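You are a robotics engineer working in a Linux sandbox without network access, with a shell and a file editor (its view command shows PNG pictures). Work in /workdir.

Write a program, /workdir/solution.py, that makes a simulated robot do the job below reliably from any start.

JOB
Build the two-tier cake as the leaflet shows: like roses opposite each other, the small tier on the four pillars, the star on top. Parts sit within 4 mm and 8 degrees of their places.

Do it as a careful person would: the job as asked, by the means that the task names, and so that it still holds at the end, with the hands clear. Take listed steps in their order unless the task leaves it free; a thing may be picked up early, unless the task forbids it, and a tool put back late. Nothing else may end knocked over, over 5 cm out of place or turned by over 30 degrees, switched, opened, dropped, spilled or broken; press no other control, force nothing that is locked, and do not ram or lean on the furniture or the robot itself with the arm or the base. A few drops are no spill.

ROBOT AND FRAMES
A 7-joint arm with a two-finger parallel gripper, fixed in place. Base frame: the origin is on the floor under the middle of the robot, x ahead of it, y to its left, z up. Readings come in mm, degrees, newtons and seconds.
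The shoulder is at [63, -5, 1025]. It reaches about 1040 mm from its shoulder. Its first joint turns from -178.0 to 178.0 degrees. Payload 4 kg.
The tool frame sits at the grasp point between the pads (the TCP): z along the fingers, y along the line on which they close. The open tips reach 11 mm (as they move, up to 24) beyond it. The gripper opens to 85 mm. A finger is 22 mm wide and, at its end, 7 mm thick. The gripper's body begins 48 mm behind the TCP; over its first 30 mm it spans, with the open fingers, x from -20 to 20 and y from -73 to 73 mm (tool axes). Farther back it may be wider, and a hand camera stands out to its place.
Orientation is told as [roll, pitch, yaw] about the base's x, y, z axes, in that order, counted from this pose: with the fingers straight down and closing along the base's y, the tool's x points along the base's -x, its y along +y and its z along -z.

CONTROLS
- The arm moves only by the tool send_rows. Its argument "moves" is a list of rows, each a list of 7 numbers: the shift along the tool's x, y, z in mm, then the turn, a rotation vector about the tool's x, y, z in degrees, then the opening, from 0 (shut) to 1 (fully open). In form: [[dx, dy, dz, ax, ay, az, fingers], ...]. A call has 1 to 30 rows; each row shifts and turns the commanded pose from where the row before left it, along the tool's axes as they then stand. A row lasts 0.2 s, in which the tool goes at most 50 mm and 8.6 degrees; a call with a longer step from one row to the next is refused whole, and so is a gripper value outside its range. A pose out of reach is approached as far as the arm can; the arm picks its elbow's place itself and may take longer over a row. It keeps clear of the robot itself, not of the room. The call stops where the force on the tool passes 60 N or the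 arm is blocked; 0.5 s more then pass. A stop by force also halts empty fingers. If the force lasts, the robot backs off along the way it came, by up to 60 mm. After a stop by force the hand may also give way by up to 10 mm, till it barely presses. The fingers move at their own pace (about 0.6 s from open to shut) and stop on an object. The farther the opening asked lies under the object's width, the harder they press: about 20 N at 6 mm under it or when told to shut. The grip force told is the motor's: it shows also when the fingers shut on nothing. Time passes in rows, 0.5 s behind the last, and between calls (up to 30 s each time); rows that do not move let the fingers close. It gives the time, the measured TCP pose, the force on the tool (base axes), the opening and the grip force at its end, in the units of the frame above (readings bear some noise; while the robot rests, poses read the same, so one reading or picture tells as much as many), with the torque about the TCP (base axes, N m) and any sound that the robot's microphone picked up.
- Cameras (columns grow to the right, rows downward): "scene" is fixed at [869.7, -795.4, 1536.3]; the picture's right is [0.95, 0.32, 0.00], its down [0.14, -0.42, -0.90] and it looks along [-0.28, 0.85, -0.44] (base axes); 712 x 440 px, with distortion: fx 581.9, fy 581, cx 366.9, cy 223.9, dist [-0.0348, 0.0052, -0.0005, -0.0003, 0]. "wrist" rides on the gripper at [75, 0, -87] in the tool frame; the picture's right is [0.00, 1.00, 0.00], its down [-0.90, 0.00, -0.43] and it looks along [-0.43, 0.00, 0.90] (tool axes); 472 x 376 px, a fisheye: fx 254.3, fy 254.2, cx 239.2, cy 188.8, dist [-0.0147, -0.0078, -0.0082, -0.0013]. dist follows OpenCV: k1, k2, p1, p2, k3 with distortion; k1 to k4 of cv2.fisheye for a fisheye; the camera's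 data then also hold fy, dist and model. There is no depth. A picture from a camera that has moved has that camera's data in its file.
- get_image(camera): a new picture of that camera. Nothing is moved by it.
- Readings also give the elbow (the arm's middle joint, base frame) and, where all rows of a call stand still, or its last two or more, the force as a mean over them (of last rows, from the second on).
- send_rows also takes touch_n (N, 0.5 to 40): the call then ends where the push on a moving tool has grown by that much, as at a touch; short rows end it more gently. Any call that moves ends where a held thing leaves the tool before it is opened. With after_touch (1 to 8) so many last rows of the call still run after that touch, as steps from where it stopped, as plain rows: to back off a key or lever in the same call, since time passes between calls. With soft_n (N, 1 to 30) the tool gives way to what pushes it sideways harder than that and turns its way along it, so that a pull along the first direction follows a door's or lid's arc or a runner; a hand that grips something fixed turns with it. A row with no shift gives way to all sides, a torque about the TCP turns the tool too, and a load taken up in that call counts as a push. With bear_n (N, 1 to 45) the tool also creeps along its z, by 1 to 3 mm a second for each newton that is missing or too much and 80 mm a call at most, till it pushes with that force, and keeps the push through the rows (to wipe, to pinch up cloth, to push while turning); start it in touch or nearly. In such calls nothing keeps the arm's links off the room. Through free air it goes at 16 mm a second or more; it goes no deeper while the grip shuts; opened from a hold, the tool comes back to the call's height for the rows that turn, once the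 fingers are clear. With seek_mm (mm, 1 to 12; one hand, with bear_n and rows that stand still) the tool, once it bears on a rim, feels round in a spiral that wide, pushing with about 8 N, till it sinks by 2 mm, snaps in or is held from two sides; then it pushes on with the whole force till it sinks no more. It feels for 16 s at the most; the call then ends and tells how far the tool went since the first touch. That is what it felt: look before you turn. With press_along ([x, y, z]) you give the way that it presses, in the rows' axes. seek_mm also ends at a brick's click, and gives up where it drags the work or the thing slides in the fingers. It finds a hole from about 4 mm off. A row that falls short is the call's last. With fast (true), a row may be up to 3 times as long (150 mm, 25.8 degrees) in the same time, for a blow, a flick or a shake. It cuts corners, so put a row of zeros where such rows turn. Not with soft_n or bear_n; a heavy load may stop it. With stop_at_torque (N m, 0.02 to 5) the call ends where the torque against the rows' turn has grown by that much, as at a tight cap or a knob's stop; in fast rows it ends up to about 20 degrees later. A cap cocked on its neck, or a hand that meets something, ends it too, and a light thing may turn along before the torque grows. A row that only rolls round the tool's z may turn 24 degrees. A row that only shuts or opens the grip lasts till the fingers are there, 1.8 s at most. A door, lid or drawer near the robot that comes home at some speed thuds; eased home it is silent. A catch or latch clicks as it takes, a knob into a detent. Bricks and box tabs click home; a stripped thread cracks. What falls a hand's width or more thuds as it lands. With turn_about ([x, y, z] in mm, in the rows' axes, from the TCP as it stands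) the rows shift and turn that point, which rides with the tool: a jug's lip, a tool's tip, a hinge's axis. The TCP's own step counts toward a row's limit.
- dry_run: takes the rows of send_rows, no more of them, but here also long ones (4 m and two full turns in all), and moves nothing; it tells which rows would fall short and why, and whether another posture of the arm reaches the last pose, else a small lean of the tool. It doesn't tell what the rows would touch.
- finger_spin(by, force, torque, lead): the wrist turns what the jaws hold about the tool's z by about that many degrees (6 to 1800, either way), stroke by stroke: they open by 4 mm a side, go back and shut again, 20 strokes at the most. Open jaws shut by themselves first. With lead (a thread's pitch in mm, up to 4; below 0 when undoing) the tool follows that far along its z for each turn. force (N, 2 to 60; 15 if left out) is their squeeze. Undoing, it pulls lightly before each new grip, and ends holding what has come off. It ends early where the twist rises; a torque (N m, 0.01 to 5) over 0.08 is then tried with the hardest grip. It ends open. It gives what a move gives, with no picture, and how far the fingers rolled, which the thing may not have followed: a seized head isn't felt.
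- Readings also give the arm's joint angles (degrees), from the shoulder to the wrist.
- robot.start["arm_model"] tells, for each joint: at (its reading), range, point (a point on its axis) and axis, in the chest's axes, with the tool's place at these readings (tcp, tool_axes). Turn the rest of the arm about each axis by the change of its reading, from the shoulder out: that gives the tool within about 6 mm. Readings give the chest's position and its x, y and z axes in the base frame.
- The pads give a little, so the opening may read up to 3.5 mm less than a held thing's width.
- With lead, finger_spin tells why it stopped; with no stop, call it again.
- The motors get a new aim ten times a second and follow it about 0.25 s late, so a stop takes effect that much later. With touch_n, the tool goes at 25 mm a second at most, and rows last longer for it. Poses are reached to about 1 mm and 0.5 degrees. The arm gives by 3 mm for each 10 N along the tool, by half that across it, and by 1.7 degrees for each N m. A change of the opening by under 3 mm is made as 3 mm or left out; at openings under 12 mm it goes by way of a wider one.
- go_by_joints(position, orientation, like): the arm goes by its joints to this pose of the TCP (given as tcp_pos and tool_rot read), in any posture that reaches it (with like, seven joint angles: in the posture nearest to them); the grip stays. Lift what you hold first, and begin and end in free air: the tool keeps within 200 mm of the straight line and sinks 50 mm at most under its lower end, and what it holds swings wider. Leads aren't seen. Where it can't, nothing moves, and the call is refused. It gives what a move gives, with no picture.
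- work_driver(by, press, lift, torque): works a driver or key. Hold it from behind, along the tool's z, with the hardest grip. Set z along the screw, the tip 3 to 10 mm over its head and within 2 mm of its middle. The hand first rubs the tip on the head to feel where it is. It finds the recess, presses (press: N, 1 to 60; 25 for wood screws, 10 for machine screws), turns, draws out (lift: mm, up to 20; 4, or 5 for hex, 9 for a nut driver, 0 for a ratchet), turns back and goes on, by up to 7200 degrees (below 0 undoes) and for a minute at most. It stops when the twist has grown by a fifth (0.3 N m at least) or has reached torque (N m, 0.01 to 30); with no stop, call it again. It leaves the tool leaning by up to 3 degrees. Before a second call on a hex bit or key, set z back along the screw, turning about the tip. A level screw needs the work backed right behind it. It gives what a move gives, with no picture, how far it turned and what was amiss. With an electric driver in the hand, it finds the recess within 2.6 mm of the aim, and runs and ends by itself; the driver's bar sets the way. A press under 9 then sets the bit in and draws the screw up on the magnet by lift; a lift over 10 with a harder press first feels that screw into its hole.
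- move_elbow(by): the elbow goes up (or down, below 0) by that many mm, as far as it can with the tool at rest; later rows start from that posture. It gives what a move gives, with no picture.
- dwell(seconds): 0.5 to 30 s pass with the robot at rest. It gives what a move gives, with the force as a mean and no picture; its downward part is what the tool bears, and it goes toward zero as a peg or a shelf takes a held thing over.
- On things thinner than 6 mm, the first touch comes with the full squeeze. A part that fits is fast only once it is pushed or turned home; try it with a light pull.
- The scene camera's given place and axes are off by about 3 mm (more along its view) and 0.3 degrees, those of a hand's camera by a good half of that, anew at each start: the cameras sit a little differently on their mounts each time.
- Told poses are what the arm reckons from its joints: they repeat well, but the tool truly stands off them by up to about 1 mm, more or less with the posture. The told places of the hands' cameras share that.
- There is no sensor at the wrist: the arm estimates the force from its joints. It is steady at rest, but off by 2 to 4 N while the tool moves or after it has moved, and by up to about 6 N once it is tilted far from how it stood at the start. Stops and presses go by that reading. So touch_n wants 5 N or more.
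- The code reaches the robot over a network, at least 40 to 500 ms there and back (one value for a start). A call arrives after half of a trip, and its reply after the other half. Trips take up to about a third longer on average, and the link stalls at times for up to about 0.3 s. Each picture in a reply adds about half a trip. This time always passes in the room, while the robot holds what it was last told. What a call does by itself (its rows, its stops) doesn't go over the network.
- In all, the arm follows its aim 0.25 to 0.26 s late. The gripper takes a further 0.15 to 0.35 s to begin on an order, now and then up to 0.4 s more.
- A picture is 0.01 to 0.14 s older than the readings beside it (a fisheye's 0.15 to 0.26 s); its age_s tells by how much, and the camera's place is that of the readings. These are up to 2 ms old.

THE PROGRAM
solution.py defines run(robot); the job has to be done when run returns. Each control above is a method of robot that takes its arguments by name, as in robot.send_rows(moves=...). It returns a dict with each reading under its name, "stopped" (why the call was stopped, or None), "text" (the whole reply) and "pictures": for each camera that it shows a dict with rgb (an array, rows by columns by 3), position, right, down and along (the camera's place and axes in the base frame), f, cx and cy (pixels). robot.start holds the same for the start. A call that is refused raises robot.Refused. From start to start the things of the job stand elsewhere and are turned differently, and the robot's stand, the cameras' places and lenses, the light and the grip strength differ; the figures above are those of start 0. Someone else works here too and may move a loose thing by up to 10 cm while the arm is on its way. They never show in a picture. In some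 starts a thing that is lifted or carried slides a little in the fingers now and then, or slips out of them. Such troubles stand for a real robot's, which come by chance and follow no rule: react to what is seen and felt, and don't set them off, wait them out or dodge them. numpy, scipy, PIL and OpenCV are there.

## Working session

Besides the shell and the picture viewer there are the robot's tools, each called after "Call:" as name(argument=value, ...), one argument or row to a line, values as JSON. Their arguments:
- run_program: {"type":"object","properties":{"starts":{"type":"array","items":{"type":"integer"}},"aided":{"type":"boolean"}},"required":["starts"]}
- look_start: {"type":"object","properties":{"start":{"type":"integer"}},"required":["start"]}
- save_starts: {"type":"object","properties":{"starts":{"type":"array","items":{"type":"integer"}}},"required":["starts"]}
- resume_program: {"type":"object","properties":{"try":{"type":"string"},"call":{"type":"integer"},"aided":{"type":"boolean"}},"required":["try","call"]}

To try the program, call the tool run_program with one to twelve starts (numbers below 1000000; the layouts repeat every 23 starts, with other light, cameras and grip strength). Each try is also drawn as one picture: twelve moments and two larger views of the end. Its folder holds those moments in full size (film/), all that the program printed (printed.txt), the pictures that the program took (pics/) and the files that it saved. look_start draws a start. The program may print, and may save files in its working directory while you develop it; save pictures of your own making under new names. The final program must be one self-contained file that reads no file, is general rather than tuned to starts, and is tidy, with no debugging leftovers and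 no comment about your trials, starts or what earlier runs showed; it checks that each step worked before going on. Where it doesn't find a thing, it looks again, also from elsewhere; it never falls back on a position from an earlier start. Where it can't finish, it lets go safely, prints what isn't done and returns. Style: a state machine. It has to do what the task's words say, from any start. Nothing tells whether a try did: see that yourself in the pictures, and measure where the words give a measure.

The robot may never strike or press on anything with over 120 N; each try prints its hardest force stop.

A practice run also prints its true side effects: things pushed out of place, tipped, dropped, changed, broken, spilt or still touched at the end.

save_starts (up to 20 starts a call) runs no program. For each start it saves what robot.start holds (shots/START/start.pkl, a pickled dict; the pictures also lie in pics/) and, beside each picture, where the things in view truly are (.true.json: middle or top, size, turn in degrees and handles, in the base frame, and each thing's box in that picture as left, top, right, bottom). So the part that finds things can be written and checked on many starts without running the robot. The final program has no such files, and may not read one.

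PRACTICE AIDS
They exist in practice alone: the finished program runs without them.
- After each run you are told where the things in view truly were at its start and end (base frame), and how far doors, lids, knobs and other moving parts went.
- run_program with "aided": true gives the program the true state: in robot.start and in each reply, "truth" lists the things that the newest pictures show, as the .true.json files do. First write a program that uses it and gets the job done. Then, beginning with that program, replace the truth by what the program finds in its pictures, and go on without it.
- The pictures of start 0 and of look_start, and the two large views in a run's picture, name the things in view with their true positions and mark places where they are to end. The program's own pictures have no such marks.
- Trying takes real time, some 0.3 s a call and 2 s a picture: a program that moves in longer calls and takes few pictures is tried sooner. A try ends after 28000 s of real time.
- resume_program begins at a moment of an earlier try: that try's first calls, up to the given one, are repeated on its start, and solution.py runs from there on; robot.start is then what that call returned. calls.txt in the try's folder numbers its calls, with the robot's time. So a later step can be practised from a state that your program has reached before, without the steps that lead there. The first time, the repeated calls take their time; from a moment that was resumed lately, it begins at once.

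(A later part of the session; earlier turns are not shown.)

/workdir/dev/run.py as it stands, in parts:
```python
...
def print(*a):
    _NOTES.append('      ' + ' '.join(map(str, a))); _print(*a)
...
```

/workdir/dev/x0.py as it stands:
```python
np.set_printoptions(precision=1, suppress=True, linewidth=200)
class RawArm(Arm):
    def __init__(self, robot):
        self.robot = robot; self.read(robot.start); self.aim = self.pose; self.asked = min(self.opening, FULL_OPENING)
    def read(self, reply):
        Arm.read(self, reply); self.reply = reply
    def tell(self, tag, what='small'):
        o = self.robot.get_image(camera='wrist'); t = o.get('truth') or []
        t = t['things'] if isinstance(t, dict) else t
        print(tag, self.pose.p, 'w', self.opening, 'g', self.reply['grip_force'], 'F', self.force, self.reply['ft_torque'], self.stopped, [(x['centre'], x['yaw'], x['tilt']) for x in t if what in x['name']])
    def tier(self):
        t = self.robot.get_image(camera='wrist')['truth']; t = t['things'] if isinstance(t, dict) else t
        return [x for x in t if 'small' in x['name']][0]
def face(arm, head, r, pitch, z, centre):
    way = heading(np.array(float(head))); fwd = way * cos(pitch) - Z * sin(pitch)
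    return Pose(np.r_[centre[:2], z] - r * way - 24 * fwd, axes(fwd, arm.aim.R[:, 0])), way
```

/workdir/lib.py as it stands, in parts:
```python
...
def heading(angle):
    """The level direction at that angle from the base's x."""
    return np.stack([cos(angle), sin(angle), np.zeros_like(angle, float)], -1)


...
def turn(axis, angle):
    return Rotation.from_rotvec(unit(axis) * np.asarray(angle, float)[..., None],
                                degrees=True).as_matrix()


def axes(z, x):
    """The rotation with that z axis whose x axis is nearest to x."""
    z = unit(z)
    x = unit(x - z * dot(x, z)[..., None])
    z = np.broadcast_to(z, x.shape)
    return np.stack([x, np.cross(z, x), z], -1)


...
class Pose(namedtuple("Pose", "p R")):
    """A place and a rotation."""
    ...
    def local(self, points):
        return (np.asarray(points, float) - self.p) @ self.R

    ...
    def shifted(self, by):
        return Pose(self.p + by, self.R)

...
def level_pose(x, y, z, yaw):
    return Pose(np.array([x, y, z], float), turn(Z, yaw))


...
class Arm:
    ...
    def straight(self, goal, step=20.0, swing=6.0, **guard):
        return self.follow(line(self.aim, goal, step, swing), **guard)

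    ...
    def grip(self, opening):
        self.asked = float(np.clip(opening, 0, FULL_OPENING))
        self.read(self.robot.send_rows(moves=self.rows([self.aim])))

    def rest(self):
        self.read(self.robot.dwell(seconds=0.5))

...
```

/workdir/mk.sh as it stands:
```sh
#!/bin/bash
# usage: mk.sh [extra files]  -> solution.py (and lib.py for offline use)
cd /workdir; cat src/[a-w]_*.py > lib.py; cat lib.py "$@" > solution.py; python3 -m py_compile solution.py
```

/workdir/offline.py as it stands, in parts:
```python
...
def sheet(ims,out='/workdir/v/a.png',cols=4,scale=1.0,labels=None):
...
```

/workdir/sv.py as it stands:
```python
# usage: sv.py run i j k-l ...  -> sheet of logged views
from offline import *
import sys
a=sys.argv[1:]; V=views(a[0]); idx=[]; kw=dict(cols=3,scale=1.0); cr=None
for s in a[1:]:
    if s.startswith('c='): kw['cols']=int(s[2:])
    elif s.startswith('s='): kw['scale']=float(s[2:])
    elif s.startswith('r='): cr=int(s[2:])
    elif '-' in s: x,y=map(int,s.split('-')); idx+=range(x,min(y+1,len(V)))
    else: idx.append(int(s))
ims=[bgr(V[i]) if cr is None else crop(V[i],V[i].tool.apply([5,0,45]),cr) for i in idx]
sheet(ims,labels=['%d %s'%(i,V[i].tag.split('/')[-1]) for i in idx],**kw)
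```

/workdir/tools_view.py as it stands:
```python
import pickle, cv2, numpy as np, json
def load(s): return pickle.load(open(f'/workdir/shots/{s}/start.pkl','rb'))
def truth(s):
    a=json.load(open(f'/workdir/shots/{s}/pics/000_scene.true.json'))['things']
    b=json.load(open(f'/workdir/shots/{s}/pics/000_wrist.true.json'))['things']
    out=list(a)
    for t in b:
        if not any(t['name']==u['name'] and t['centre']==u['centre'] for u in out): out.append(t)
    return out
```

View /workdir/v/a.png

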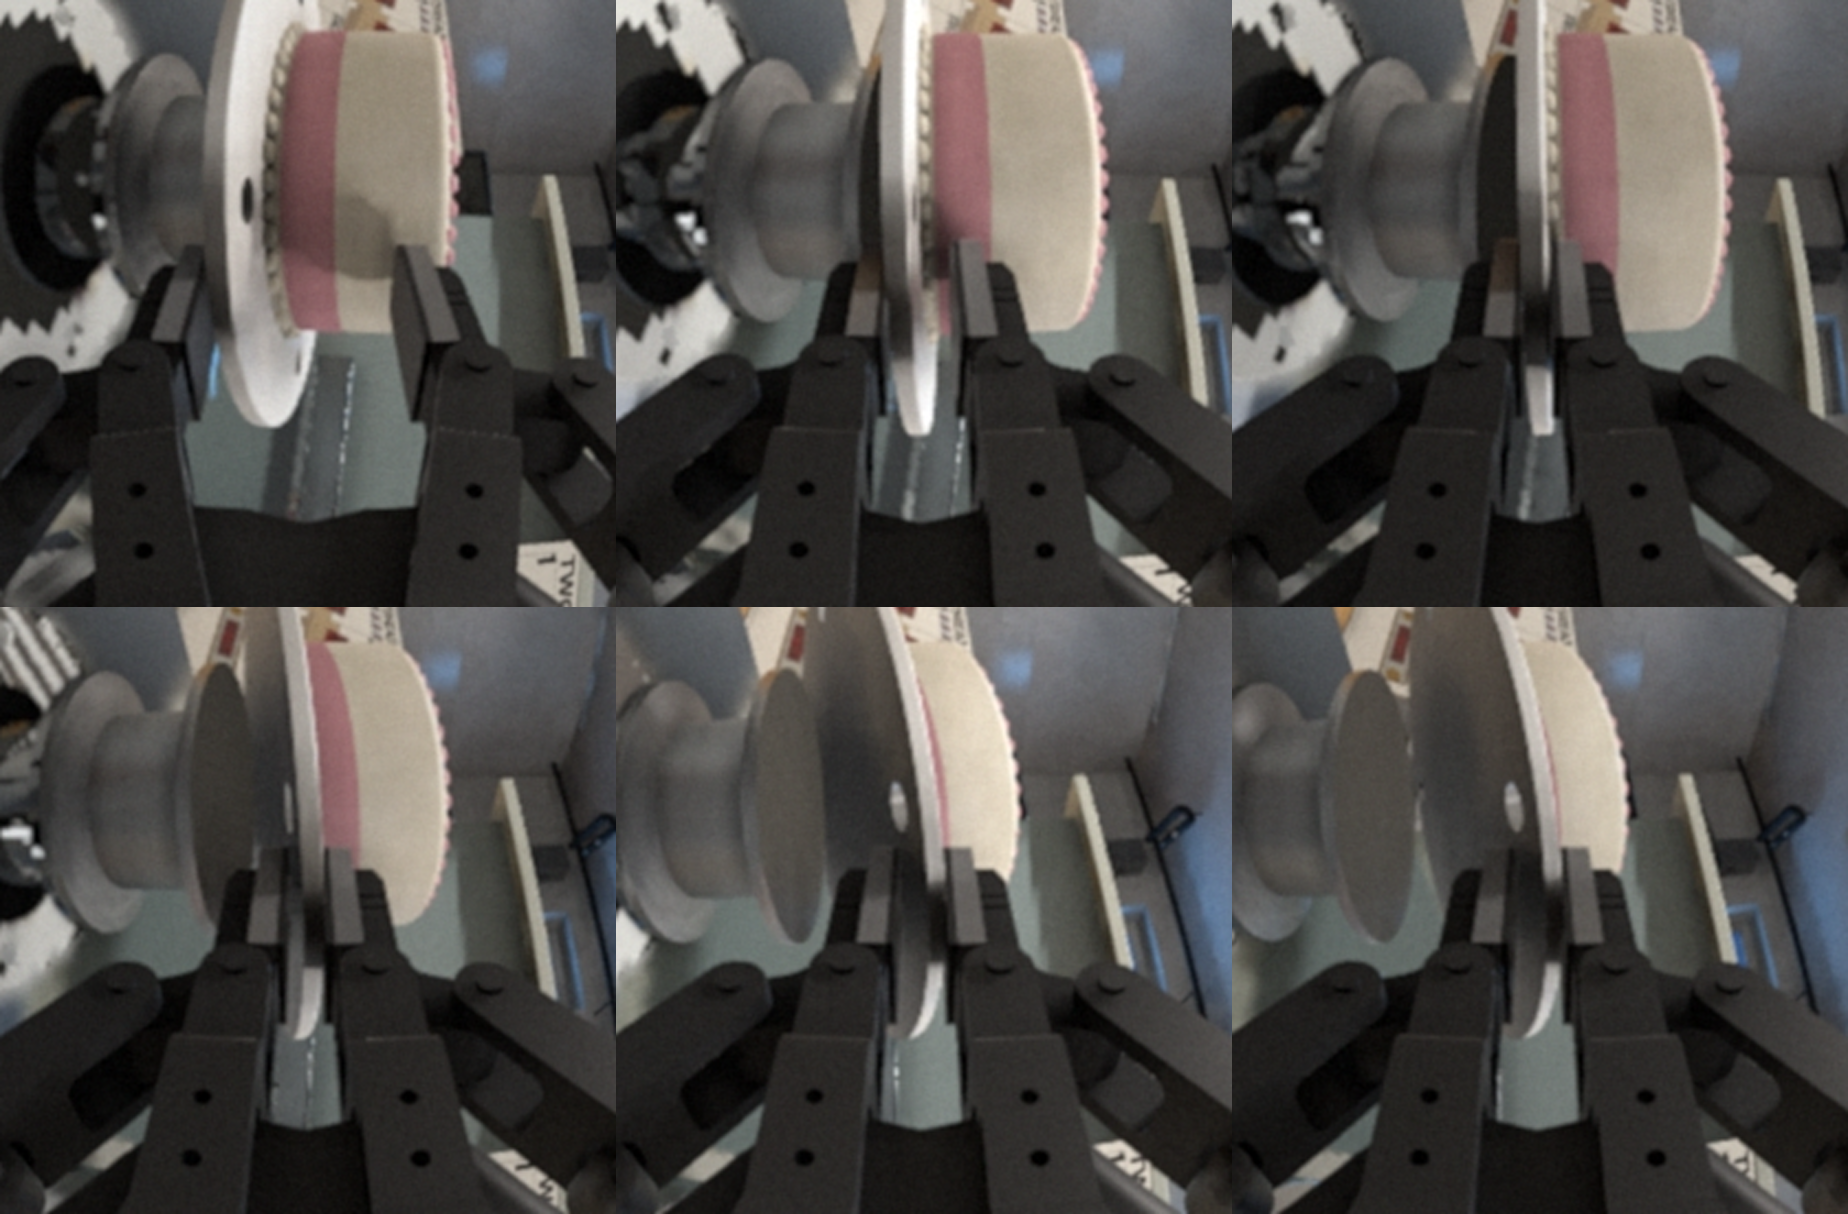

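```bash
cd /workdir && tail -2 runs/021_start0/calls.txt; cat > dev/x1.py <<'EOF'
def run(robot):
    arm = RawArm(robot); arm.asked = 6.2
    arm.grip(3.0); arm.tell('3'); arm.rest(); arm.tell('rest')
EOF
./mk.sh dev/x0.py dev/x1.py
```

```text
210 250.4 s dwell
211 250.5 s get_image
```

Call:
resume_program(
  try="021_start0",
  call=210,
  aided=true,
)

```text
start 0: the program ran to its end; ended at 253 s after 4 calls; force stops 0; side effects: tc upper is still touched; picture: runs/022_start0/film.png
truly, at the start (base frame, mm): large cake tier middle [472.0, 375.0, 891.0], turned -41.0 degrees; small cake tier middle [256.0, 503.0, 921.0], turned -45.0 degrees; cake pillar middle [559.0, 201.0, 920.0], turned -45.0 degrees; pink sugar rose middle [568.0, 54.0, 863.0], turned -121.0 degrees; cake pillar middle [595.0, 164.0, 920.0], turned -45.0 degrees; pink sugar rose middle [688.0, 231.0, 863.0], turned -135.0 degrees; cake pillar middle [682.0, 80.0, 920.0], turned -45.0 degrees; yellow sugar rose middle [714.0, 163.0, 863.0], turned 116.0 degrees; cake pillar middle [717.0, 42.0, 920.0], turned -45.0 degrees; yellow sugar rose middle [659.0, 16.0, 880.0], turned -45.0 degrees; star topper middle [638.0, 120.0, 904.0], turned -45.0 degrees
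truly, at the end (base frame, mm): large cake tier middle [472.0, 374.0, 891.0], turned -41.0 degrees; small cake tier middle [254.0, 522.0, 951.0], turned -45.0 degrees; cake pillar middle [467.0, 440.0, 927.0], turned -15.0 degrees; pink sugar rose middle [568.0, 54.0, 863.0], turned -121.0 degrees; cake pillar middle [537.0, 379.0, 927.0], turned -86.0 degrees; pink sugar rose middle [688.0, 231.0, 863.0], turned -135.0 degrees; cake pillar middle [406.0, 369.0, 927.0], turned 5.0 degrees; yellow sugar rose middle [714.0, 163.0, 863.0], turned 116.0 degrees; cake pillar middle [476.0, 308.0, 927.0], turned -5.0 degrees; yellow sugar rose middle [659.0, 16.0, 880.0], turned -45.0 degrees; star topper middle [638.0, 120.0, 904.0], turned -45.0 degrees; stamp frame middle [25.0, 711.0, 755.0], turned 45.0 degrees; cake leaflet middle [701.0, 517.0, 983.0], turned -41.0 degrees
3 [283.2 433.5 945.9] w 7.0 g 14.7 F [-2.5 -0.9 -6. ] [0.05, 0.29, -0.31] None [([254.0, 522.0, 951.0], -45.0, 15)]
rest [283.2 433.5 946. ] w 7.0 g 14.7 F [-2.5 -0.9 -6. ] [0.04, 0.28, -0.3] None [([254.0, 522.0, 951.0], -45.0, 15)]
```

```bash
cd /workdir && cat > dev/x1.py <<'EOF'
def run(robot):
    arm = RawArm(robot); arm.asked = 6.2
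    arm.grip(3.0); arm.tell('3'); arm.grip(0); arm.tell('0'); arm.rest(); arm.tell('rest'); robot.dwell(seconds=10); arm.rest(); arm.tell('rest')
EOF
./mk.sh dev/x0.py dev/x1.py
```

```text
(no output)
```

Call:
resume_program(
  try="021_start0",
  call=210,
  aided=true,
)

```text
start 0: the program ran to its end; ended at 266 s after 9 calls; force stops 0; side effects: tc upper is still touched; picture: runs/023_start0/film.png
truly, at the start (base frame, mm): large cake tier middle [472.0, 375.0, 891.0], turned -41.0 degrees; small cake tier middle [256.0, 503.0, 921.0], turned -45.0 degrees; cake pillar middle [559.0, 201.0, 920.0], turned -45.0 degrees; pink sugar rose middle [568.0, 54.0, 863.0], turned -121.0 degrees; cake pillar middle [595.0, 164.0, 920.0], turned -45.0 degrees; pink sugar rose middle [688.0, 231.0, 863.0], turned -135.0 degrees; cake pillar middle [682.0, 80.0, 920.0], turned -45.0 degrees; yellow sugar rose middle [714.0, 163.0, 863.0], turned 116.0 degrees; cake pillar middle [717.0, 42.0, 920.0], turned -45.0 degrees; yellow sugar rose middle [659.0, 16.0, 880.0], turned -45.0 degrees; star topper middle [638.0, 120.0, 904.0], turned -45.0 degrees
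truly, at the end (base frame, mm): large cake tier middle [472.0, 374.0, 891.0], turned -41.0 degrees; small cake tier middle [254.0, 522.0, 950.0], turned -45.0 degrees; cake pillar middle [467.0, 440.0, 927.0], turned -15.0 degrees; pink sugar rose middle [568.0, 54.0, 863.0], turned -121.0 degrees; cake pillar middle [537.0, 379.0, 927.0], turned -86.0 degrees; pink sugar rose middle [688.0, 231.0, 863.0], turned -135.0 degrees; cake pillar middle [406.0, 369.0, 927.0], turned 5.0 degrees; yellow sugar rose middle [714.0, 163.0, 863.0], turned 116.0 degrees; cake pillar middle [476.0, 308.0, 927.0], turned -5.0 degrees; yellow sugar rose middle [659.0, 16.0, 880.0], turned -45.0 degrees; star topper middle [638.0, 120.0, 904.0], turned -45.0 degrees; stamp frame middle [25.0, 711.0, 755.0], turned 45.0 degrees; cake leaflet middle [701.0, 517.0, 983.0], turned -41.0 degrees
3 [283.2 433.5 945.9] w 7.0 g 14.7 F [-2.5 -0.9 -6. ] [0.05, 0.29, -0.31] None [([254.0, 522.0, 951.0], -45.0, 15)]
0 [283.3 433.5 946. ] w 7.0 g 14.1 F [-2.5 -0.9 -6. ] [0.06, 0.29, -0.32] None [([254.0, 522.0, 951.0], -45.0, 15)]
rest [283.3 433.5 945.9] w 7.0 g 14.1 F [-2.5 -0.9 -6. ] [0.06, 0.29, -0.31] None [([254.0, 522.0, 951.0], -45.0, 15)]
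rest [283.2 433.5 945.9] w 7.0 g 14.7 F [-2.5 -1.  -6.1] [0.07, 0.29, -0.31] None [([254.0, 522.0, 950.0], -45.0, 15)]
```

```bash
cd /workdir && cat > dev/x1.py <<'EOF'
def run(robot):
    arm = RawArm(robot); arm.asked = 6.2
    arm.grip(0); arm.tell('0'); arm.rest(); arm.tell('rest'); robot.dwell(seconds=10); arm.rest(); arm.tell('rest')
EOF
./mk.sh dev/x0.py dev/x1.py
```

```text
(no output)
```

Call:
resume_program(
  try="021_start0",
  call=210,
  aided=true,
)

```text
start 0: the program ran to its end; ended at 265 s after 7 calls; force stops 0; side effects: tc upper broken; tc upper is still touched; picture: runs/024_start0/film.png
truly, at the start (base frame, mm): large cake tier middle [472.0, 375.0, 891.0], turned -41.0 degrees; small cake tier middle [256.0, 503.0, 921.0], turned -45.0 degrees; cake pillar middle [559.0, 201.0, 920.0], turned -45.0 degrees; pink sugar rose middle [568.0, 54.0, 863.0], turned -121.0 degrees; cake pillar middle [595.0, 164.0, 920.0], turned -45.0 degrees; pink sugar rose middle [688.0, 231.0, 863.0], turned -135.0 degrees; cake pillar middle [682.0, 80.0, 920.0], turned -45.0 degrees; yellow sugar rose middle [714.0, 163.0, 863.0], turned 116.0 degrees; cake pillar middle [717.0, 42.0, 920.0], turned -45.0 degrees; yellow sugar rose middle [659.0, 16.0, 880.0], turned -45.0 degrees; star topper middle [638.0, 120.0, 904.0], turned -45.0 degrees
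truly, at the end (base frame, mm): large cake tier middle [472.0, 374.0, 891.0], turned -41.0 degrees; small cake tier middle [255.0, 521.0, 956.0], turned -46.0 degrees; cake pillar middle [467.0, 440.0, 927.0], turned -15.0 degrees; pink sugar rose middle [568.0, 54.0, 863.0], turned -121.0 degrees; cake pillar middle [537.0, 379.0, 927.0], turned -86.0 degrees; pink sugar rose middle [688.0, 231.0, 863.0], turned -135.0 degrees; cake pillar middle [406.0, 369.0, 927.0], turned 5.0 degrees; yellow sugar rose middle [714.0, 163.0, 863.0], turned 116.0 degrees; cake pillar middle [476.0, 308.0, 927.0], turned -5.0 degrees; yellow sugar rose middle [659.0, 16.0, 880.0], turned -45.0 degrees; star topper middle [638.0, 120.0, 904.0], turned -45.0 degrees; cake leaflet middle [701.0, 517.0, 983.0], turned -41.0 degrees; stamp frame middle [25.0, 711.0, 755.0], turned 45.0 degrees
0 [283.4 433.4 946.1] w 5.9 g 18.9 F [-2.  -0.8 -6.8] [0.23, 0.32, -0.28] None [([254.0, 521.0, 956.0], -46.0, 11)]
rest [283.4 433.4 946.1] w 5.5 g 19.1 F [-2.  -0.8 -6.7] [0.22, 0.33, -0.29] None [([254.0, 521.0, 956.0], -46.0, 11)]
rest [283.4 433.4 946.1] w 5.5 g 18.9 F [-1.9 -0.9 -6.8] [0.22, 0.32, -0.28] None [([255.0, 521.0, 956.0], -46.0, 11)]
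```

```bash
cd /workdir && cat > dev/x1.py <<'EOF'
def run(robot):
    arm = RawArm(robot); arm.asked = 66
    c = np.array([256., 503.])
    tip = lambda o: np.sqrt(57.0 ** 2 - (o / 2 - 5.5) ** 2) - 32.0
    def at(r, z, o):
        g, way = face(arm, 110, r, 0, z, c); return g.shifted((24 - tip(o)) * way), way
    arm.grip(66)
    g, way = at(100, 926, 60); arm.straight(g, step=8.0, swing=3)
    g, way = at(53, 925, 60); arm.straight(g, step=4.0); arm.tell('in')
    for o, dz in ((50, -1), (38, -2), (26, -2), (16, -1), (11.5, 0)):
        arm.grip(o); arm.tell(o); arm.straight(arm.aim.shifted(dz * Z), step=2.0)
    for k in range(3):
        arm.straight(arm.aim.shifted(6 * Z), step=1.5); arm.rest(); arm.tell('up')
    for o in (7, 2.5):
        arm.grip(o); arm.tell(o)
    arm.straight(arm.aim.shifted(30 * Z), step=4.0); arm.tell('up')
    arm.rest(); arm.tell('rest')
EOF
./mk.sh dev/x0.py dev/x1.py
```

```text
(no output)
```

Call:
resume_program(
  try="012_start0",
  call=180,
  aided=true,
)

```text
start 0: the program ran to its end; ended at 253 s after 36 calls; force stops 0; side effects: tc upper is still touched; picture: runs/025_start0/film.png
truly, at the start (base frame, mm): large cake tier middle [472.0, 375.0, 891.0], turned -41.0 degrees; small cake tier middle [256.0, 503.0, 921.0], turned -45.0 degrees; cake pillar middle [559.0, 201.0, 920.0], turned -45.0 degrees; pink sugar rose middle [568.0, 54.0, 863.0], turned -121.0 degrees; cake pillar middle [595.0, 164.0, 920.0], turned -45.0 degrees; pink sugar rose middle [688.0, 231.0, 863.0], turned -135.0 degrees; cake pillar middle [682.0, 80.0, 920.0], turned -45.0 degrees; yellow sugar rose middle [714.0, 163.0, 863.0], turned 116.0 degrees; cake pillar middle [717.0, 42.0, 920.0], turned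 -45.0 degrees; yellow sugar rose middle [659.0, 16.0, 880.0], turned -45.0 degrees; star topper middle [638.0, 120.0, 904.0], turned -45.0 degrees
truly, at the end (base frame, mm): large cake tier middle [472.0, 374.0, 891.0], turned -41.0 degrees; small cake tier middle [252.0, 517.0, 986.0], turned -46.0 degrees; cake pillar middle [467.0, 440.0, 927.0], turned -15.0 degrees; pink sugar rose middle [568.0, 54.0, 863.0], turned -121.0 degrees; cake pillar middle [537.0, 379.0, 927.0], turned -86.0 degrees; pink sugar rose middle [688.0, 231.0, 863.0], turned -135.0 degrees; cake pillar middle [406.0, 369.0, 927.0], turned 5.0 degrees; yellow sugar rose middle [714.0, 163.0, 863.0], turned 116.0 degrees; cake pillar middle [476.0, 308.0, 927.0], turned -5.0 degrees; yellow sugar rose middle [659.0, 16.0, 880.0], turned -45.0 degrees; star topper middle [638.0, 120.0, 904.0], turned -45.0 degrees; cake leaflet middle [701.0, 517.0, 983.0], turned -41.0 degrees; stamp frame middle [25.0, 711.0, 755.0], turned 45.0 degrees
in [281.1 434.8 924.4] w 65.5 g 0.0 F [-4.2 -1.4 -0.8] [0.0, 0.1, -0.53] None [([256.0, 503.0, 921.0], -45.0, 0)]
50 [281.3 434.5 924.6] w 49.9 g 0.6 F [-4.5 -1.2 -2.4] [-0.03, 0.1, -0.52] None [([256.0, 505.0, 923.0], -45.0, 2)]
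38 [281.2 434.2 923.2] w 38.2 g 1.4 F [-4.4 -1.  -2.3] [0.01, 0.08, -0.51] None [([255.0, 508.0, 924.0], -45.0, 5)]
26 [281.4 434.1 921.7] w 26.9 g 0.6 F [-3.9 -0.9 -2.1] [0.06, 0.11, -0.46] None [([254.0, 509.0, 926.0], -45.0, 7)]
16 [281.5 434.8 919.5] w 16.4 g 0.5 F [-3.7 -1.4 -1.5] [-0.23, 0.06, -0.46] None [([254.0, 512.0, 927.0], -45.0, 10)]
11.5 [281.5 434.8 918. ] w 11.7 g 0.7 F [-4.  -0.8 -1.1] [-0.27, 0.08, -0.42] None [([254.0, 512.0, 928.0], -45.0, 10)]
up [281.4 435.3 924.3] w 11.7 g 0.4 F [-3.9 -0.8 -2.4] [-0.1, 0.22, -0.41] None [([253.0, 514.0, 930.0], -44.0, 14)]
up [281.5 434.7 930.8] w 11.7 g 1.0 F [-2.6 -1.5 -1.8] [-0.11, 0.33, -0.43] None [([252.0, 516.0, 932.0], -44.0, 17)]
up [281.3 434.6 936.8] w 12.1 g 1.0 F [-2.5 -1.7 -2.5] [0.15, 0.36, -0.41] None [([251.0, 518.0, 933.0], -44.0, 21)]
7 [281.4 434.6 936.2] w 10.9 g 10.4 F [-3.1 -2.2 -0.7] [-0.12, 0.21, -0.35] None [([252.0, 519.0, 931.0], -44.0, 22)]
2.5 [281.5 434.5 936.6] w 4.3 g 14.5 F [-3.  -2.2 -0.9] [-0.07, 0.24, -0.35] None [([253.0, 517.0, 955.0], -46.0, 3)]
up [281.  434.7 966.2] w 4.3 g 15.3 F [-4.3 -1.1 -3.5] [-0.31, 0.17, -0.58] None [([252.0, 517.0, 986.0], -46.0, 3)]
rest [281.  434.7 966. ] w 4.3 g 14.4 F [-4.3 -1.1 -3.5] [-0.31, 0.18, -0.58] None [([252.0, 517.0, 986.0], -46.0, 3)]
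```

```bash
cd /workdir && cat > dev/x1.py <<'EOF'
def run(robot):
    arm = RawArm(robot); arm.asked = 66
    c = np.array([256., 503., 895.])
    way = heading(np.array(110.)); left = np.cross(Z, way); x = arm.aim.R[:, 0].copy()
    tip = lambda o: np.sqrt(57.0 ** 2 - (o / 2 - 5.5) ** 2) - 32.0
    def hand(tau, p, o):
        pivot = c + 36 * way
        contact = pivot + turn(left, tau) @ (-89 * way)
        R = turn(left, p); fwd, up = R @ way, R @ Z
        return Pose(contact - tip(o) * fwd + o / 2 * up, axes(fwd, x))
    arm.grip(66)
    g = hand(-2, 0, 66).shifted(-1.5 * way)
    arm.straight(g.shifted(-45 * way), step=8.0, swing=3)
    arm.straight(g, step=4.0); arm.tell('in')
    for o, tau, p in ((50, 3, 0), (36, 4, 2), (24, 5.5, 4), (13, 6.5, 7)):
        arm.grip(o); arm.straight(hand(tau, p, o), step=2.0, swing=1.5); arm.tell(o)
    arm.grip(6.5); arm.tell(6.5)
    for tau, p in ((10, 4), (12.5, 0), (15, -2)):
        arm.straight(hand(tau, p, 6.5), step=1.5, swing=1); arm.tell('arc')
    arm.straight(arm.aim.shifted(30 * Z), step=4.0); arm.tell('up')
    robot.dwell(seconds=10); arm.rest(); arm.tell('rest')
EOF
./mk.sh dev/x0.py dev/x1.py
```

```text
(no output)
```

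Call:
resume_program(
  try="012_start0",
  call=180,
  aided=true,
)

```text
start 0: the program ran to its end; ended at 258 s after 29 calls; force stops 0; side effects: tc upper is still touched; picture: runs/026_start0/film.png
truly, at the start (base frame, mm): large cake tier middle [472.0, 375.0, 891.0], turned -41.0 degrees; small cake tier middle [256.0, 503.0, 921.0], turned -45.0 degrees; cake pillar middle [559.0, 201.0, 920.0], turned -45.0 degrees; pink sugar rose middle [568.0, 54.0, 863.0], turned -121.0 degrees; cake pillar middle [595.0, 164.0, 920.0], turned -45.0 degrees; pink sugar rose middle [688.0, 231.0, 863.0], turned -135.0 degrees; cake pillar middle [682.0, 80.0, 920.0], turned -45.0 degrees; yellow sugar rose middle [714.0, 163.0, 863.0], turned 116.0 degrees; cake pillar middle [717.0, 42.0, 920.0], turned -45.0 degrees; yellow sugar rose middle [659.0, 16.0, 880.0], turned -45.0 degrees; star topper middle [638.0, 120.0, 904.0], turned -45.0 degrees
truly, at the end (base frame, mm): large cake tier middle [472.0, 374.0, 891.0], turned -41.0 degrees; small cake tier middle [254.0, 511.0, 960.0], turned -45.0 degrees; cake pillar middle [467.0, 440.0, 927.0], turned -15.0 degrees; pink sugar rose middle [568.0, 54.0, 863.0], turned -121.0 degrees; cake pillar middle [537.0, 379.0, 927.0], turned -86.0 degrees; pink sugar rose middle [688.0, 231.0, 863.0], turned -135.0 degrees; cake pillar middle [406.0, 369.0, 927.0], turned 5.0 degrees; yellow sugar rose middle [714.0, 163.0, 863.0], turned 116.0 degrees; cake pillar middle [476.0, 308.0, 927.0], turned -5.0 degrees; yellow sugar rose middle [659.0, 16.0, 880.0], turned -45.0 degrees; star topper middle [638.0, 120.0, 904.0], turned -45.0 degrees; stamp frame middle [25.0, 711.0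, 755.0], turned 45.0 degrees; cake leaflet middle [701.0, 517.0, 983.0], turned -41.0 degrees
in [280.8 436.  925.1] w 65.5 g 0.0 F [-4.1 -1.5 -1.1] [0.02, 0.1, -0.54] None [([256.0, 503.0, 921.0], -45.0, 0)]
50 [281.7 433.5 924.2] w 49.9 g 0.0 F [-3.9 -0.6 -2.5] [0.02, 0.12, -0.49] None [([256.0, 504.0, 923.0], -45.0, 2)]
36 [281.9 432.8 919.9] w 36.3 g 0.7 F [-3.6 -1.3 -2.9] [0.07, 0.23, -0.38] None [([256.0, 505.0, 923.0], -45.0, 3)]
24 [282.3 431.9 916.7] w 25.0 g 0.8 F [-3.4 -1.9 -1.3] [-0.27, 0.11, -0.45] None [([256.0, 506.0, 924.0], -45.0, 4)]
13 [282.  431.8 914.4] w 13.3 g 0.8 F [-2.7 -1.7 -1.9] [-0.01, 0.14, -0.35] None [([255.0, 507.0, 925.0], -45.0, 6)]
6.5 [282.1 431.8 914.1] w 6.6 g 0.8 F [-2.5 -1.6 -2.2] [-0.05, 0.12, -0.34] None [([256.0, 508.0, 926.0], -45.0, 7)]
arc [282.  431.8 914.9] w 6.6 g 0.9 F [-3.4 -1.3 -2. ] [-0.03, 0.21, -0.39] None [([255.0, 509.0, 927.0], -45.0, 8)]
arc [281.8 432.8 917. ] w 8.6 g 7.4 F [-2.7 -1.2 -1.5] [-0.13, 0.27, -0.42] None [([254.0, 510.0, 927.0], -45.0, 11)]
arc [281.7 433.2 919.4] w 9.4 g 8.2 F [-2.9 -2.9 -4.9] [-0.15, 0.2, -0.51] None [([254.0, 511.0, 930.0], -45.0, 11)]
up [281.7 433.1 949.6] w 9.4 g 8.8 F [-2.  -2.3 -6.2] [0.13, 0.27, -0.41] None [([254.0, 511.0, 960.0], -45.0, 11)]
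rest [281.8 433.2 949.5] w 9.4 g 9.2 F [-2.  -2.3 -6.2] [0.15, 0.27, -0.42] None [([254.0, 511.0, 960.0], -45.0, 11)]
```

```bash
cd /workdir && python3 -c "
from offline import *
fs=sorted(glob.glob('runs/026_start0/pics/*wrist.png'))
sheet([cv2.imread(fs[i]) for i in (0,-1)],cols=2,scale=2)"
```

```text
(no output)
```

View /workdir/v/a.png

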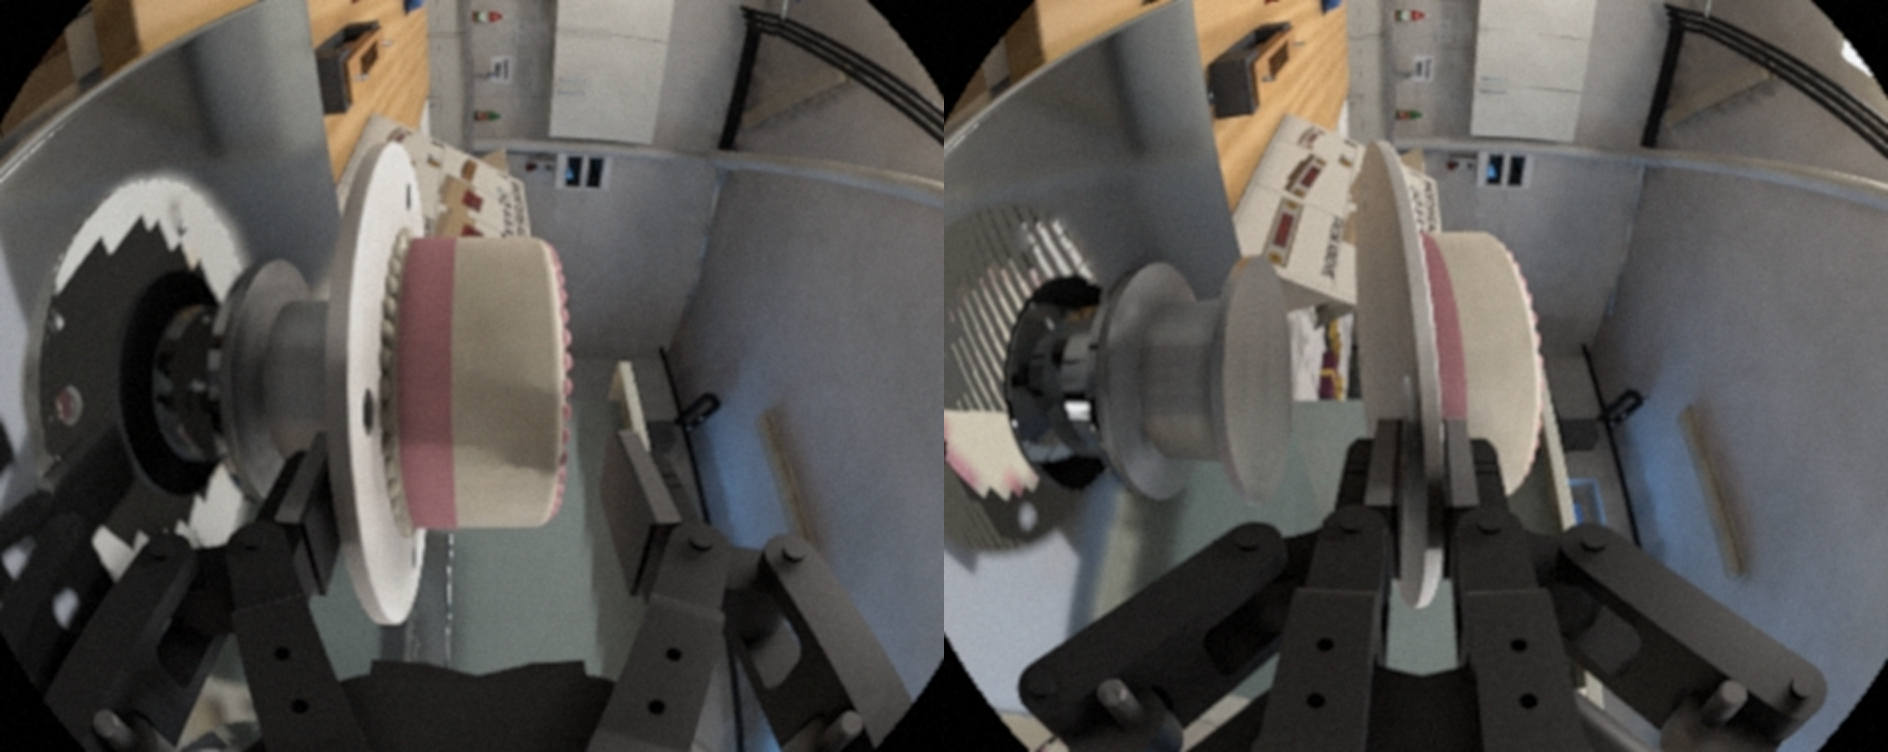

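```bash
cd /workdir && python3 sv.py 012 14-21 25-30 52-53 c=4 s=1
```

```text
(no output)
```

View /workdir/v/a.png

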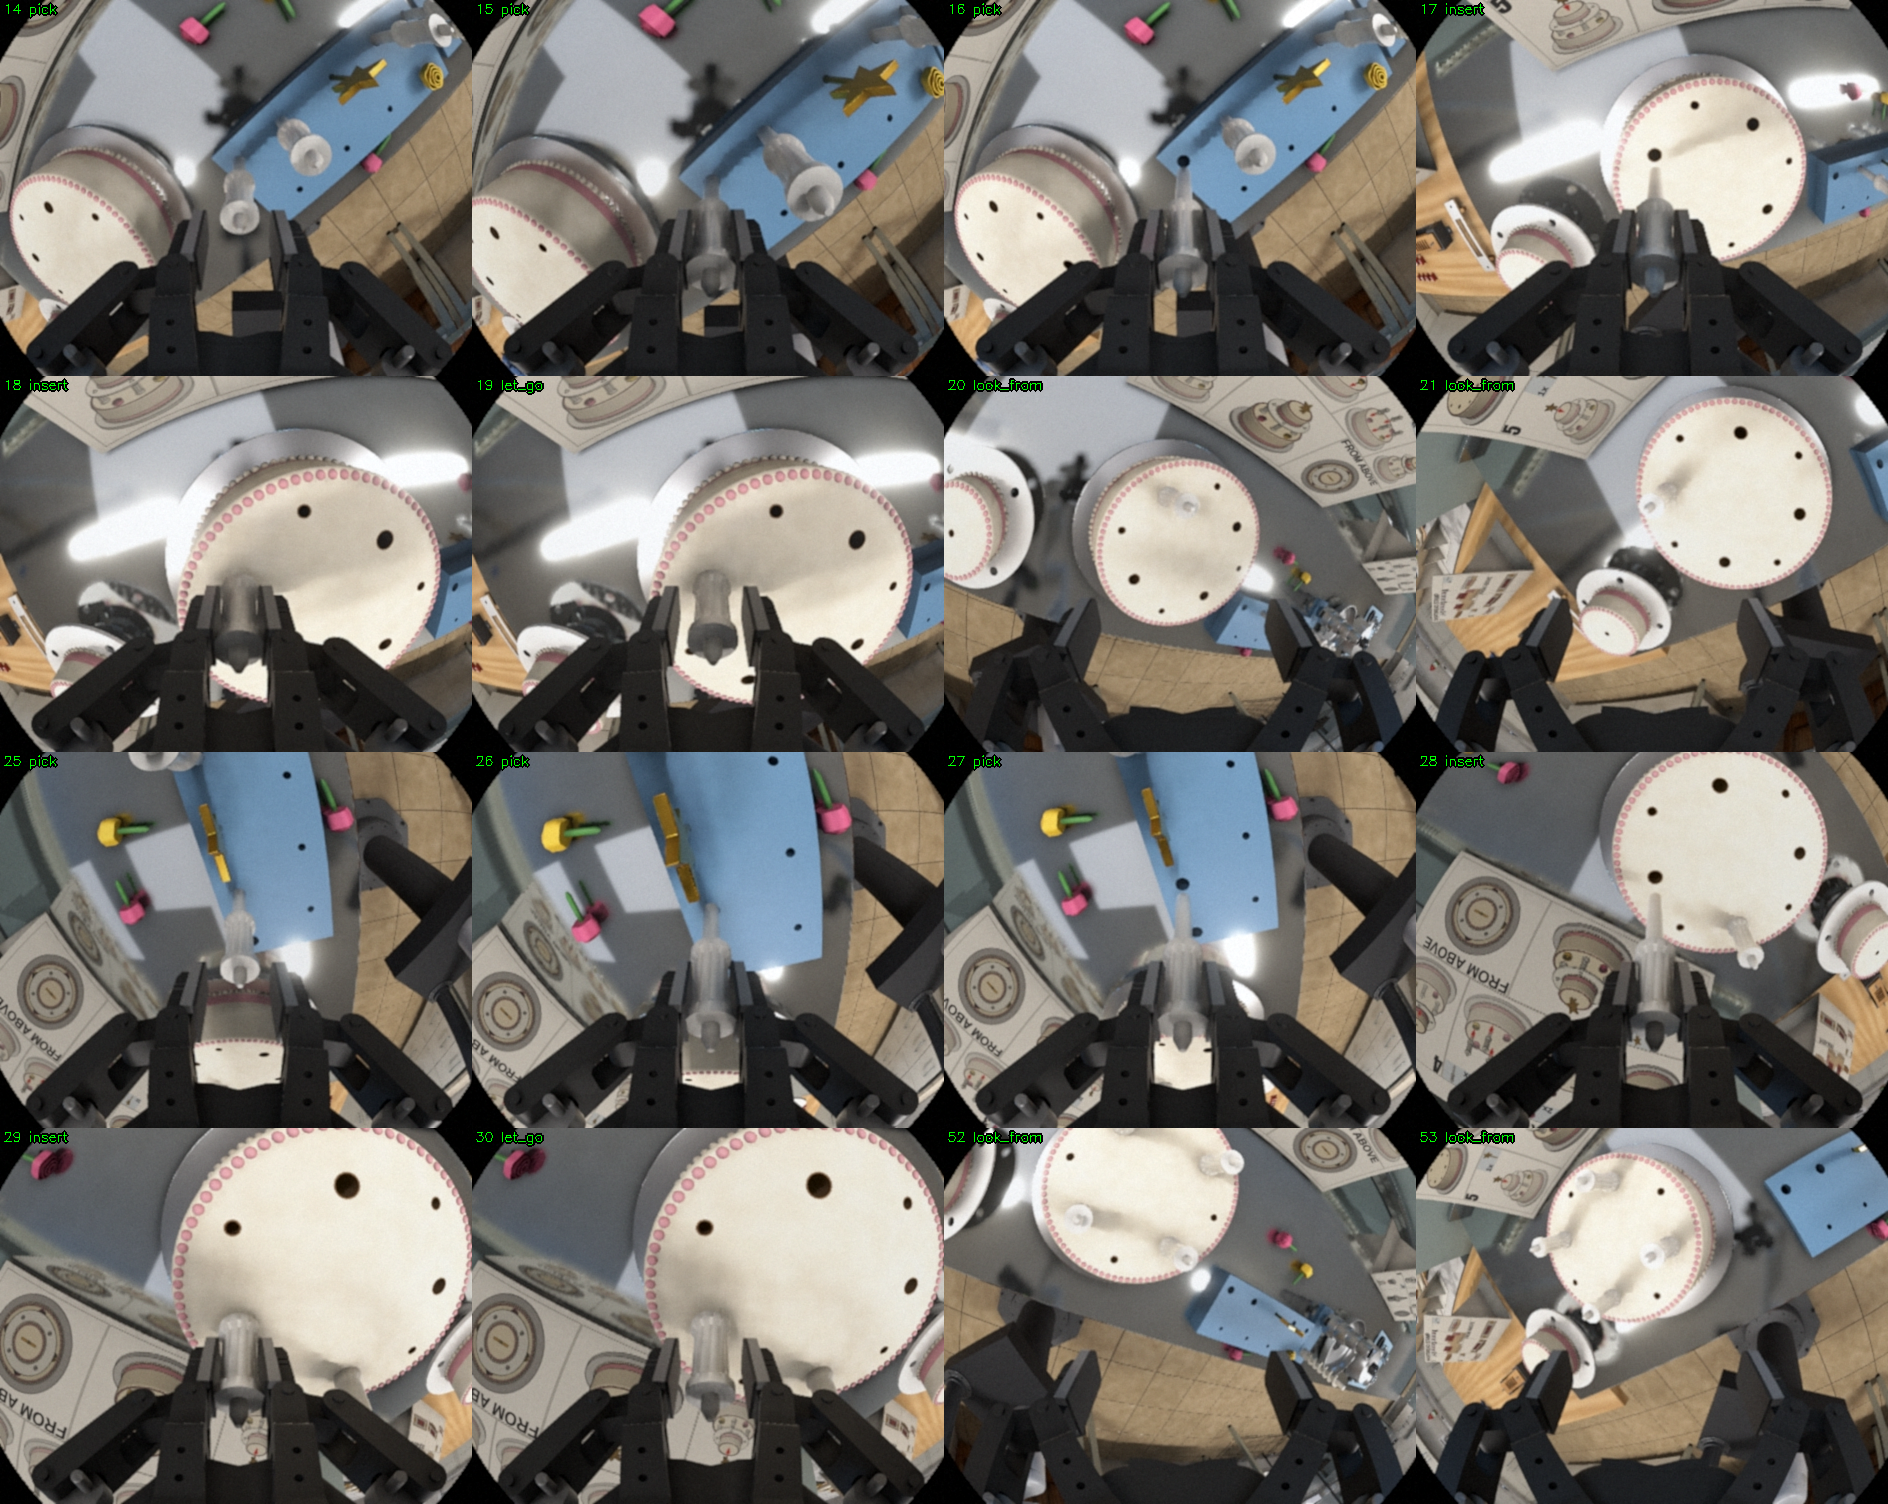

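```bash
cd /workdir && cat t5.py; cat t6.py; python3 - <<'EOF'
import json,glob,numpy as np
from lib import *
np.set_printoptions(precision=0,suppress=True,linewidth=200)
for s in range(23):
    T={}
    for f in glob.glob('shots/%d/pics/*.true.json'%s):
        t=json.load(open(f)); t=t['things'] if isinstance(t,dict) else t
        for x in t: T[x['name']]=x
    if 'star topper' not in T or 'small cake tier' not in T: print(s,list(T)); continue
    st=T['star topper']['centre']; B=level_pose(st[0],st[1],850,-45)
    a,b=T['small cake tier'],T['large cake tier']
    print(s,np.array(a['centre']),B.local(a['centre'])[:2],a['yaw'],'large',np.array(b['centre']),B.local(b['centre'])[:2],b['yaw'],'shoulder',B.local([63,-5,0])[:2])
EOF
```

```text
from offline import *
from tools_view import truth, load
import time,sys
class Fake:
    def __init__(s,st): s.start=st
def world(s):
    T=truth(s); st=[t for t in T if 'star' in t['name']][0]; B=level_pose(*st['centre'][:2],850,-45)
    arm=Arm(Fake(load(s))); P=Planner(arm); arm.aim=P.home()
    P.things.update(fixtures(B)); L=[t for t in T if 'large' in t['name']]
    cake=nearest_quarter(level_pose(*L[0]['centre'][:2],932,L[0]['yaw']),-45)
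    P.things['cake']=cake_solids(cake); P.things['leaflet']=leaflet_solids(leaflet_frame(B,-280,max(215,B.local(cake.p)[1]+140),0))
    tier=Pose(B.apply([-541,0,45]),B.R); P.things['tier']=TIER.solids(tier)
    for i,(x,y) in enumerate(RACK_PILLAR_SOCKETS): P.things['p%d'%i]=PILLAR.solids(upright(PILLAR,B.apply([x,y,5])))
    P.things['star']=STAR.solids(upright(STAR,B.apply([0,0,5]),B.R[:,0]))
    R=[]
    for t in T:
        if 'rose' in t['name']:
            ax=heading(t['yaw']+90)*sin(t['tilt'])-Z*cos(t['tilt']); c=np.array(t['centre'])
            if 60<t['tilt']<80: c[2]+=2
            R.append((t['name'][0],Pose(c-15.5*ax,axes(ax,Z+.01*X)))); P.things['r%d'%(len(R)-1)]=ROSE.solids(R[-1][1])
    if s==7: R.append(('p',Pose(B.apply([120,31+4,13]),axes(heading(113.),Z)))); P.things['r3']=ROSE.solids(R[-1][1])
    return P,B,cake,tier,R
if __name__=='__main__':
  sl=lambda l:np.degrees(np.arctan2(l.hold.R[0,2],l.hold.R[2,2])).round()
  for s in map(int,sys.argv[1:]) if len(sys.argv)>1 else range(23):
    P,B,cake,tier,R=world(s); t0=time.time(); out=[]
    for i,(c,r) in enumerate(R):
        n='r%d'%i; hole=cake.apply(CAKE_HOLES[0 if c=='y' else 1])
        pl=P.plan_pick(n,r,TO_INSERT[ROSE],lambda l:P.insert_options(l,hole,20)[1].min(),np.arange(0,360,15.))
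        if pl is not None and pl[0]<3.5: out.append('%s direct %d %.1f'%(c,sl(pl[2]),pl[0])); continue
        places=P.resting_places(n,ROSE,B)
        pl=P.plan_pick(n,r,TO_LAY[ROSE],lambda l:P.lay_options(n,l,places)[1].min(),np.arange(0,360,15.))
        if pl is None: out.append(c+' NONE %s'%B.local(r.p)); continue
        t,co=P.lay_options(n,pl[2],places); k=co.argmin(); q=places[0][k//2]
        out.append('%s lay %d/%d w%d %.1f>(%d,%d,a%d %.1f)'%(c,angle_between(pl[2].hold.axis,Z),np.degrees(np.arcsin(pl[2].hold.axis[1])).round(),pl[2].width,pl[0],*B.local(q.p)[:2],wrap(bearing(q.axis)+45),places[1][k//2]))
    print('%2d'%s,' | '.join(out),'t%.0f'%(time.time()-t0),flush=True)
from t5 import *
for s in (0,4,12,17):
    P,B,cake,tier,R=world(s); print(s,B.p@heading(-45.),B.p@heading(45.))
    for k in list(P.things):
        if k[0]=='r' and k!='rack': del P.things[k]
    for x in (-75,-30,30,85):
        row=[]
        for a in (22,45,68,90,112,135,158):
            part=Pose(B.apply([x,-52,43]),axes(heading(B.yaw+a),Z))
            l=[l for l in TO_INSERT[ROSE] if abs(l.hold.R[0,2]-sin(28))<.01 and l.hold.p[2]==20 and l.hold.p[0]==-3][0]
            g=around(part,l.hold,np.array([0.,180]));g=min(g,key=lambda g:g.axis[2])
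            q,st=P.kinematics.solve(*stacked([g,g.shifted(-45*g.axis),g.shifted(45*Z)]))
            row.append('%4.1f(%3d,%3d) %4.1f'%(st.max(),q[1,3],q[1,5],P.gaps([g],37)[0]))
        print(' ',x,' | '.join(row))
0 [256. 503. 921.] [-541.    1.] -45.0 large [472. 375. 891.] [-298.   63.] -41.0 shoulder [-318. -495.]
1 [115. 574. 921.] [-540.    1.] -45.0 large [304. 404. 891.] [-286.   15.] 135.0 shoulder [-168. -445.]
2 [185. 574. 921.] [-542.    1.] -45.0 large [392. 418. 891.] [-285.   37.] -50.0 shoulder [-218. -494.]
3 [150. 539. 921.] [-542.    1.] -45.0 large [329. 367. 891.] [-293.    6.] -49.0 shoulder [-218. -445.]
4 [221. 397. 921.] [-540.    1.] -45.0 large [459. 266. 891.] [-279.   77.] -47.0 shoulder [-368. -395.]
5 [115. 503. 921.] [-540.    1.] -45.0 large [317. 351. 891.] [-290.   37.] -39.0 shoulder [-218. -395.]
6 [256. 503. 921.] [-541.    1.] -45.0 large [457. 378. 891.] [-310.   54.] -41.0 shoulder [-318. -495.]
7 [185. 433. 921.] [-542.    1.] -45.0 large [391. 284. 891.] [-291.   42.] -38.0 shoulder [-318. -395.]
8 [221. 397. 921.] [-540.    1.] -45.0 large [412. 223. 891.] [-282.   13.] -135.0 shoulder [-368. -395.]
9 [150. 468. 921.] [-542.    1.] -45.0 large [376. 343. 891.] [-293.   73.] -51.0 shoulder [-269. -395.]
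10 [115. 574. 921.] [-540.    1.] -45.0 large [343. 456. 891.] [-296.   79.] -44.0 shoulder [-168. -445.]
11 [ 79. 468. 921.] [-542.    1.] -45.0 large [285. 339. 891.] [-305.   56.] -43.0 shoulder [-218. -344.]
12 [256. 503. 921.] [-541.    1.] -45.0 large [478. 390. 891.] [-304.   78.] -44.0 shoulder [-318. -495.]
13 [185. 503. 921.] [-541.    1.] -45.0 large [383. 329. 891.] [-278.   18.] 142.0 shoulder [-268. -445.]
14 [150. 468. 921.] [-541.    1.] -45.0 large [342. 333. 891.] [-310.   41.] -48.0 shoulder [-268. -395.]
15 [150. 468. 921.] [-542.    1.] -45.0 large [366. 335. 891.] [-295.   60.] -122.0 shoulder [-269. -395.]
16 [221. 468. 921.] [-541.    2.] -45.0 large [447. 332. 891.] [-285.   66.] -42.0 shoulder [-318. -444.]
17 [185. 574. 921.] [-541.    1.] -45.0 large [381. 440. 891.] [-308.   45.] -50.0 shoulder [-218. -495.]
18 [221. 468. 921.] [-541.    2.] -45.0 large [426. 338. 891.] [-304.   55.] -44.0 shoulder [-318. -444.]
19 [115. 433. 921.] [-541.    2.] -45.0 large [316. 309. 891.] [-311.   57.] 138.0 shoulder [-268. -344.]
20 [115. 503. 921.] [-540.    1.] -45.0 large [324. 388. 891.] [-311.   68.] -42.0 shoulder [-218. -395.]
21 [256. 503. 921.] [-541.    1.] -45.0 large [482. 386. 891.] [-298.   78.] -48.0 shoulder [-318. -495.]
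22 [256. 503. 921.] [-541.    1.] -45.0 large [464. 359. 891.] [-292.   46.] -58.0 shoulder [-318. -495.]
```

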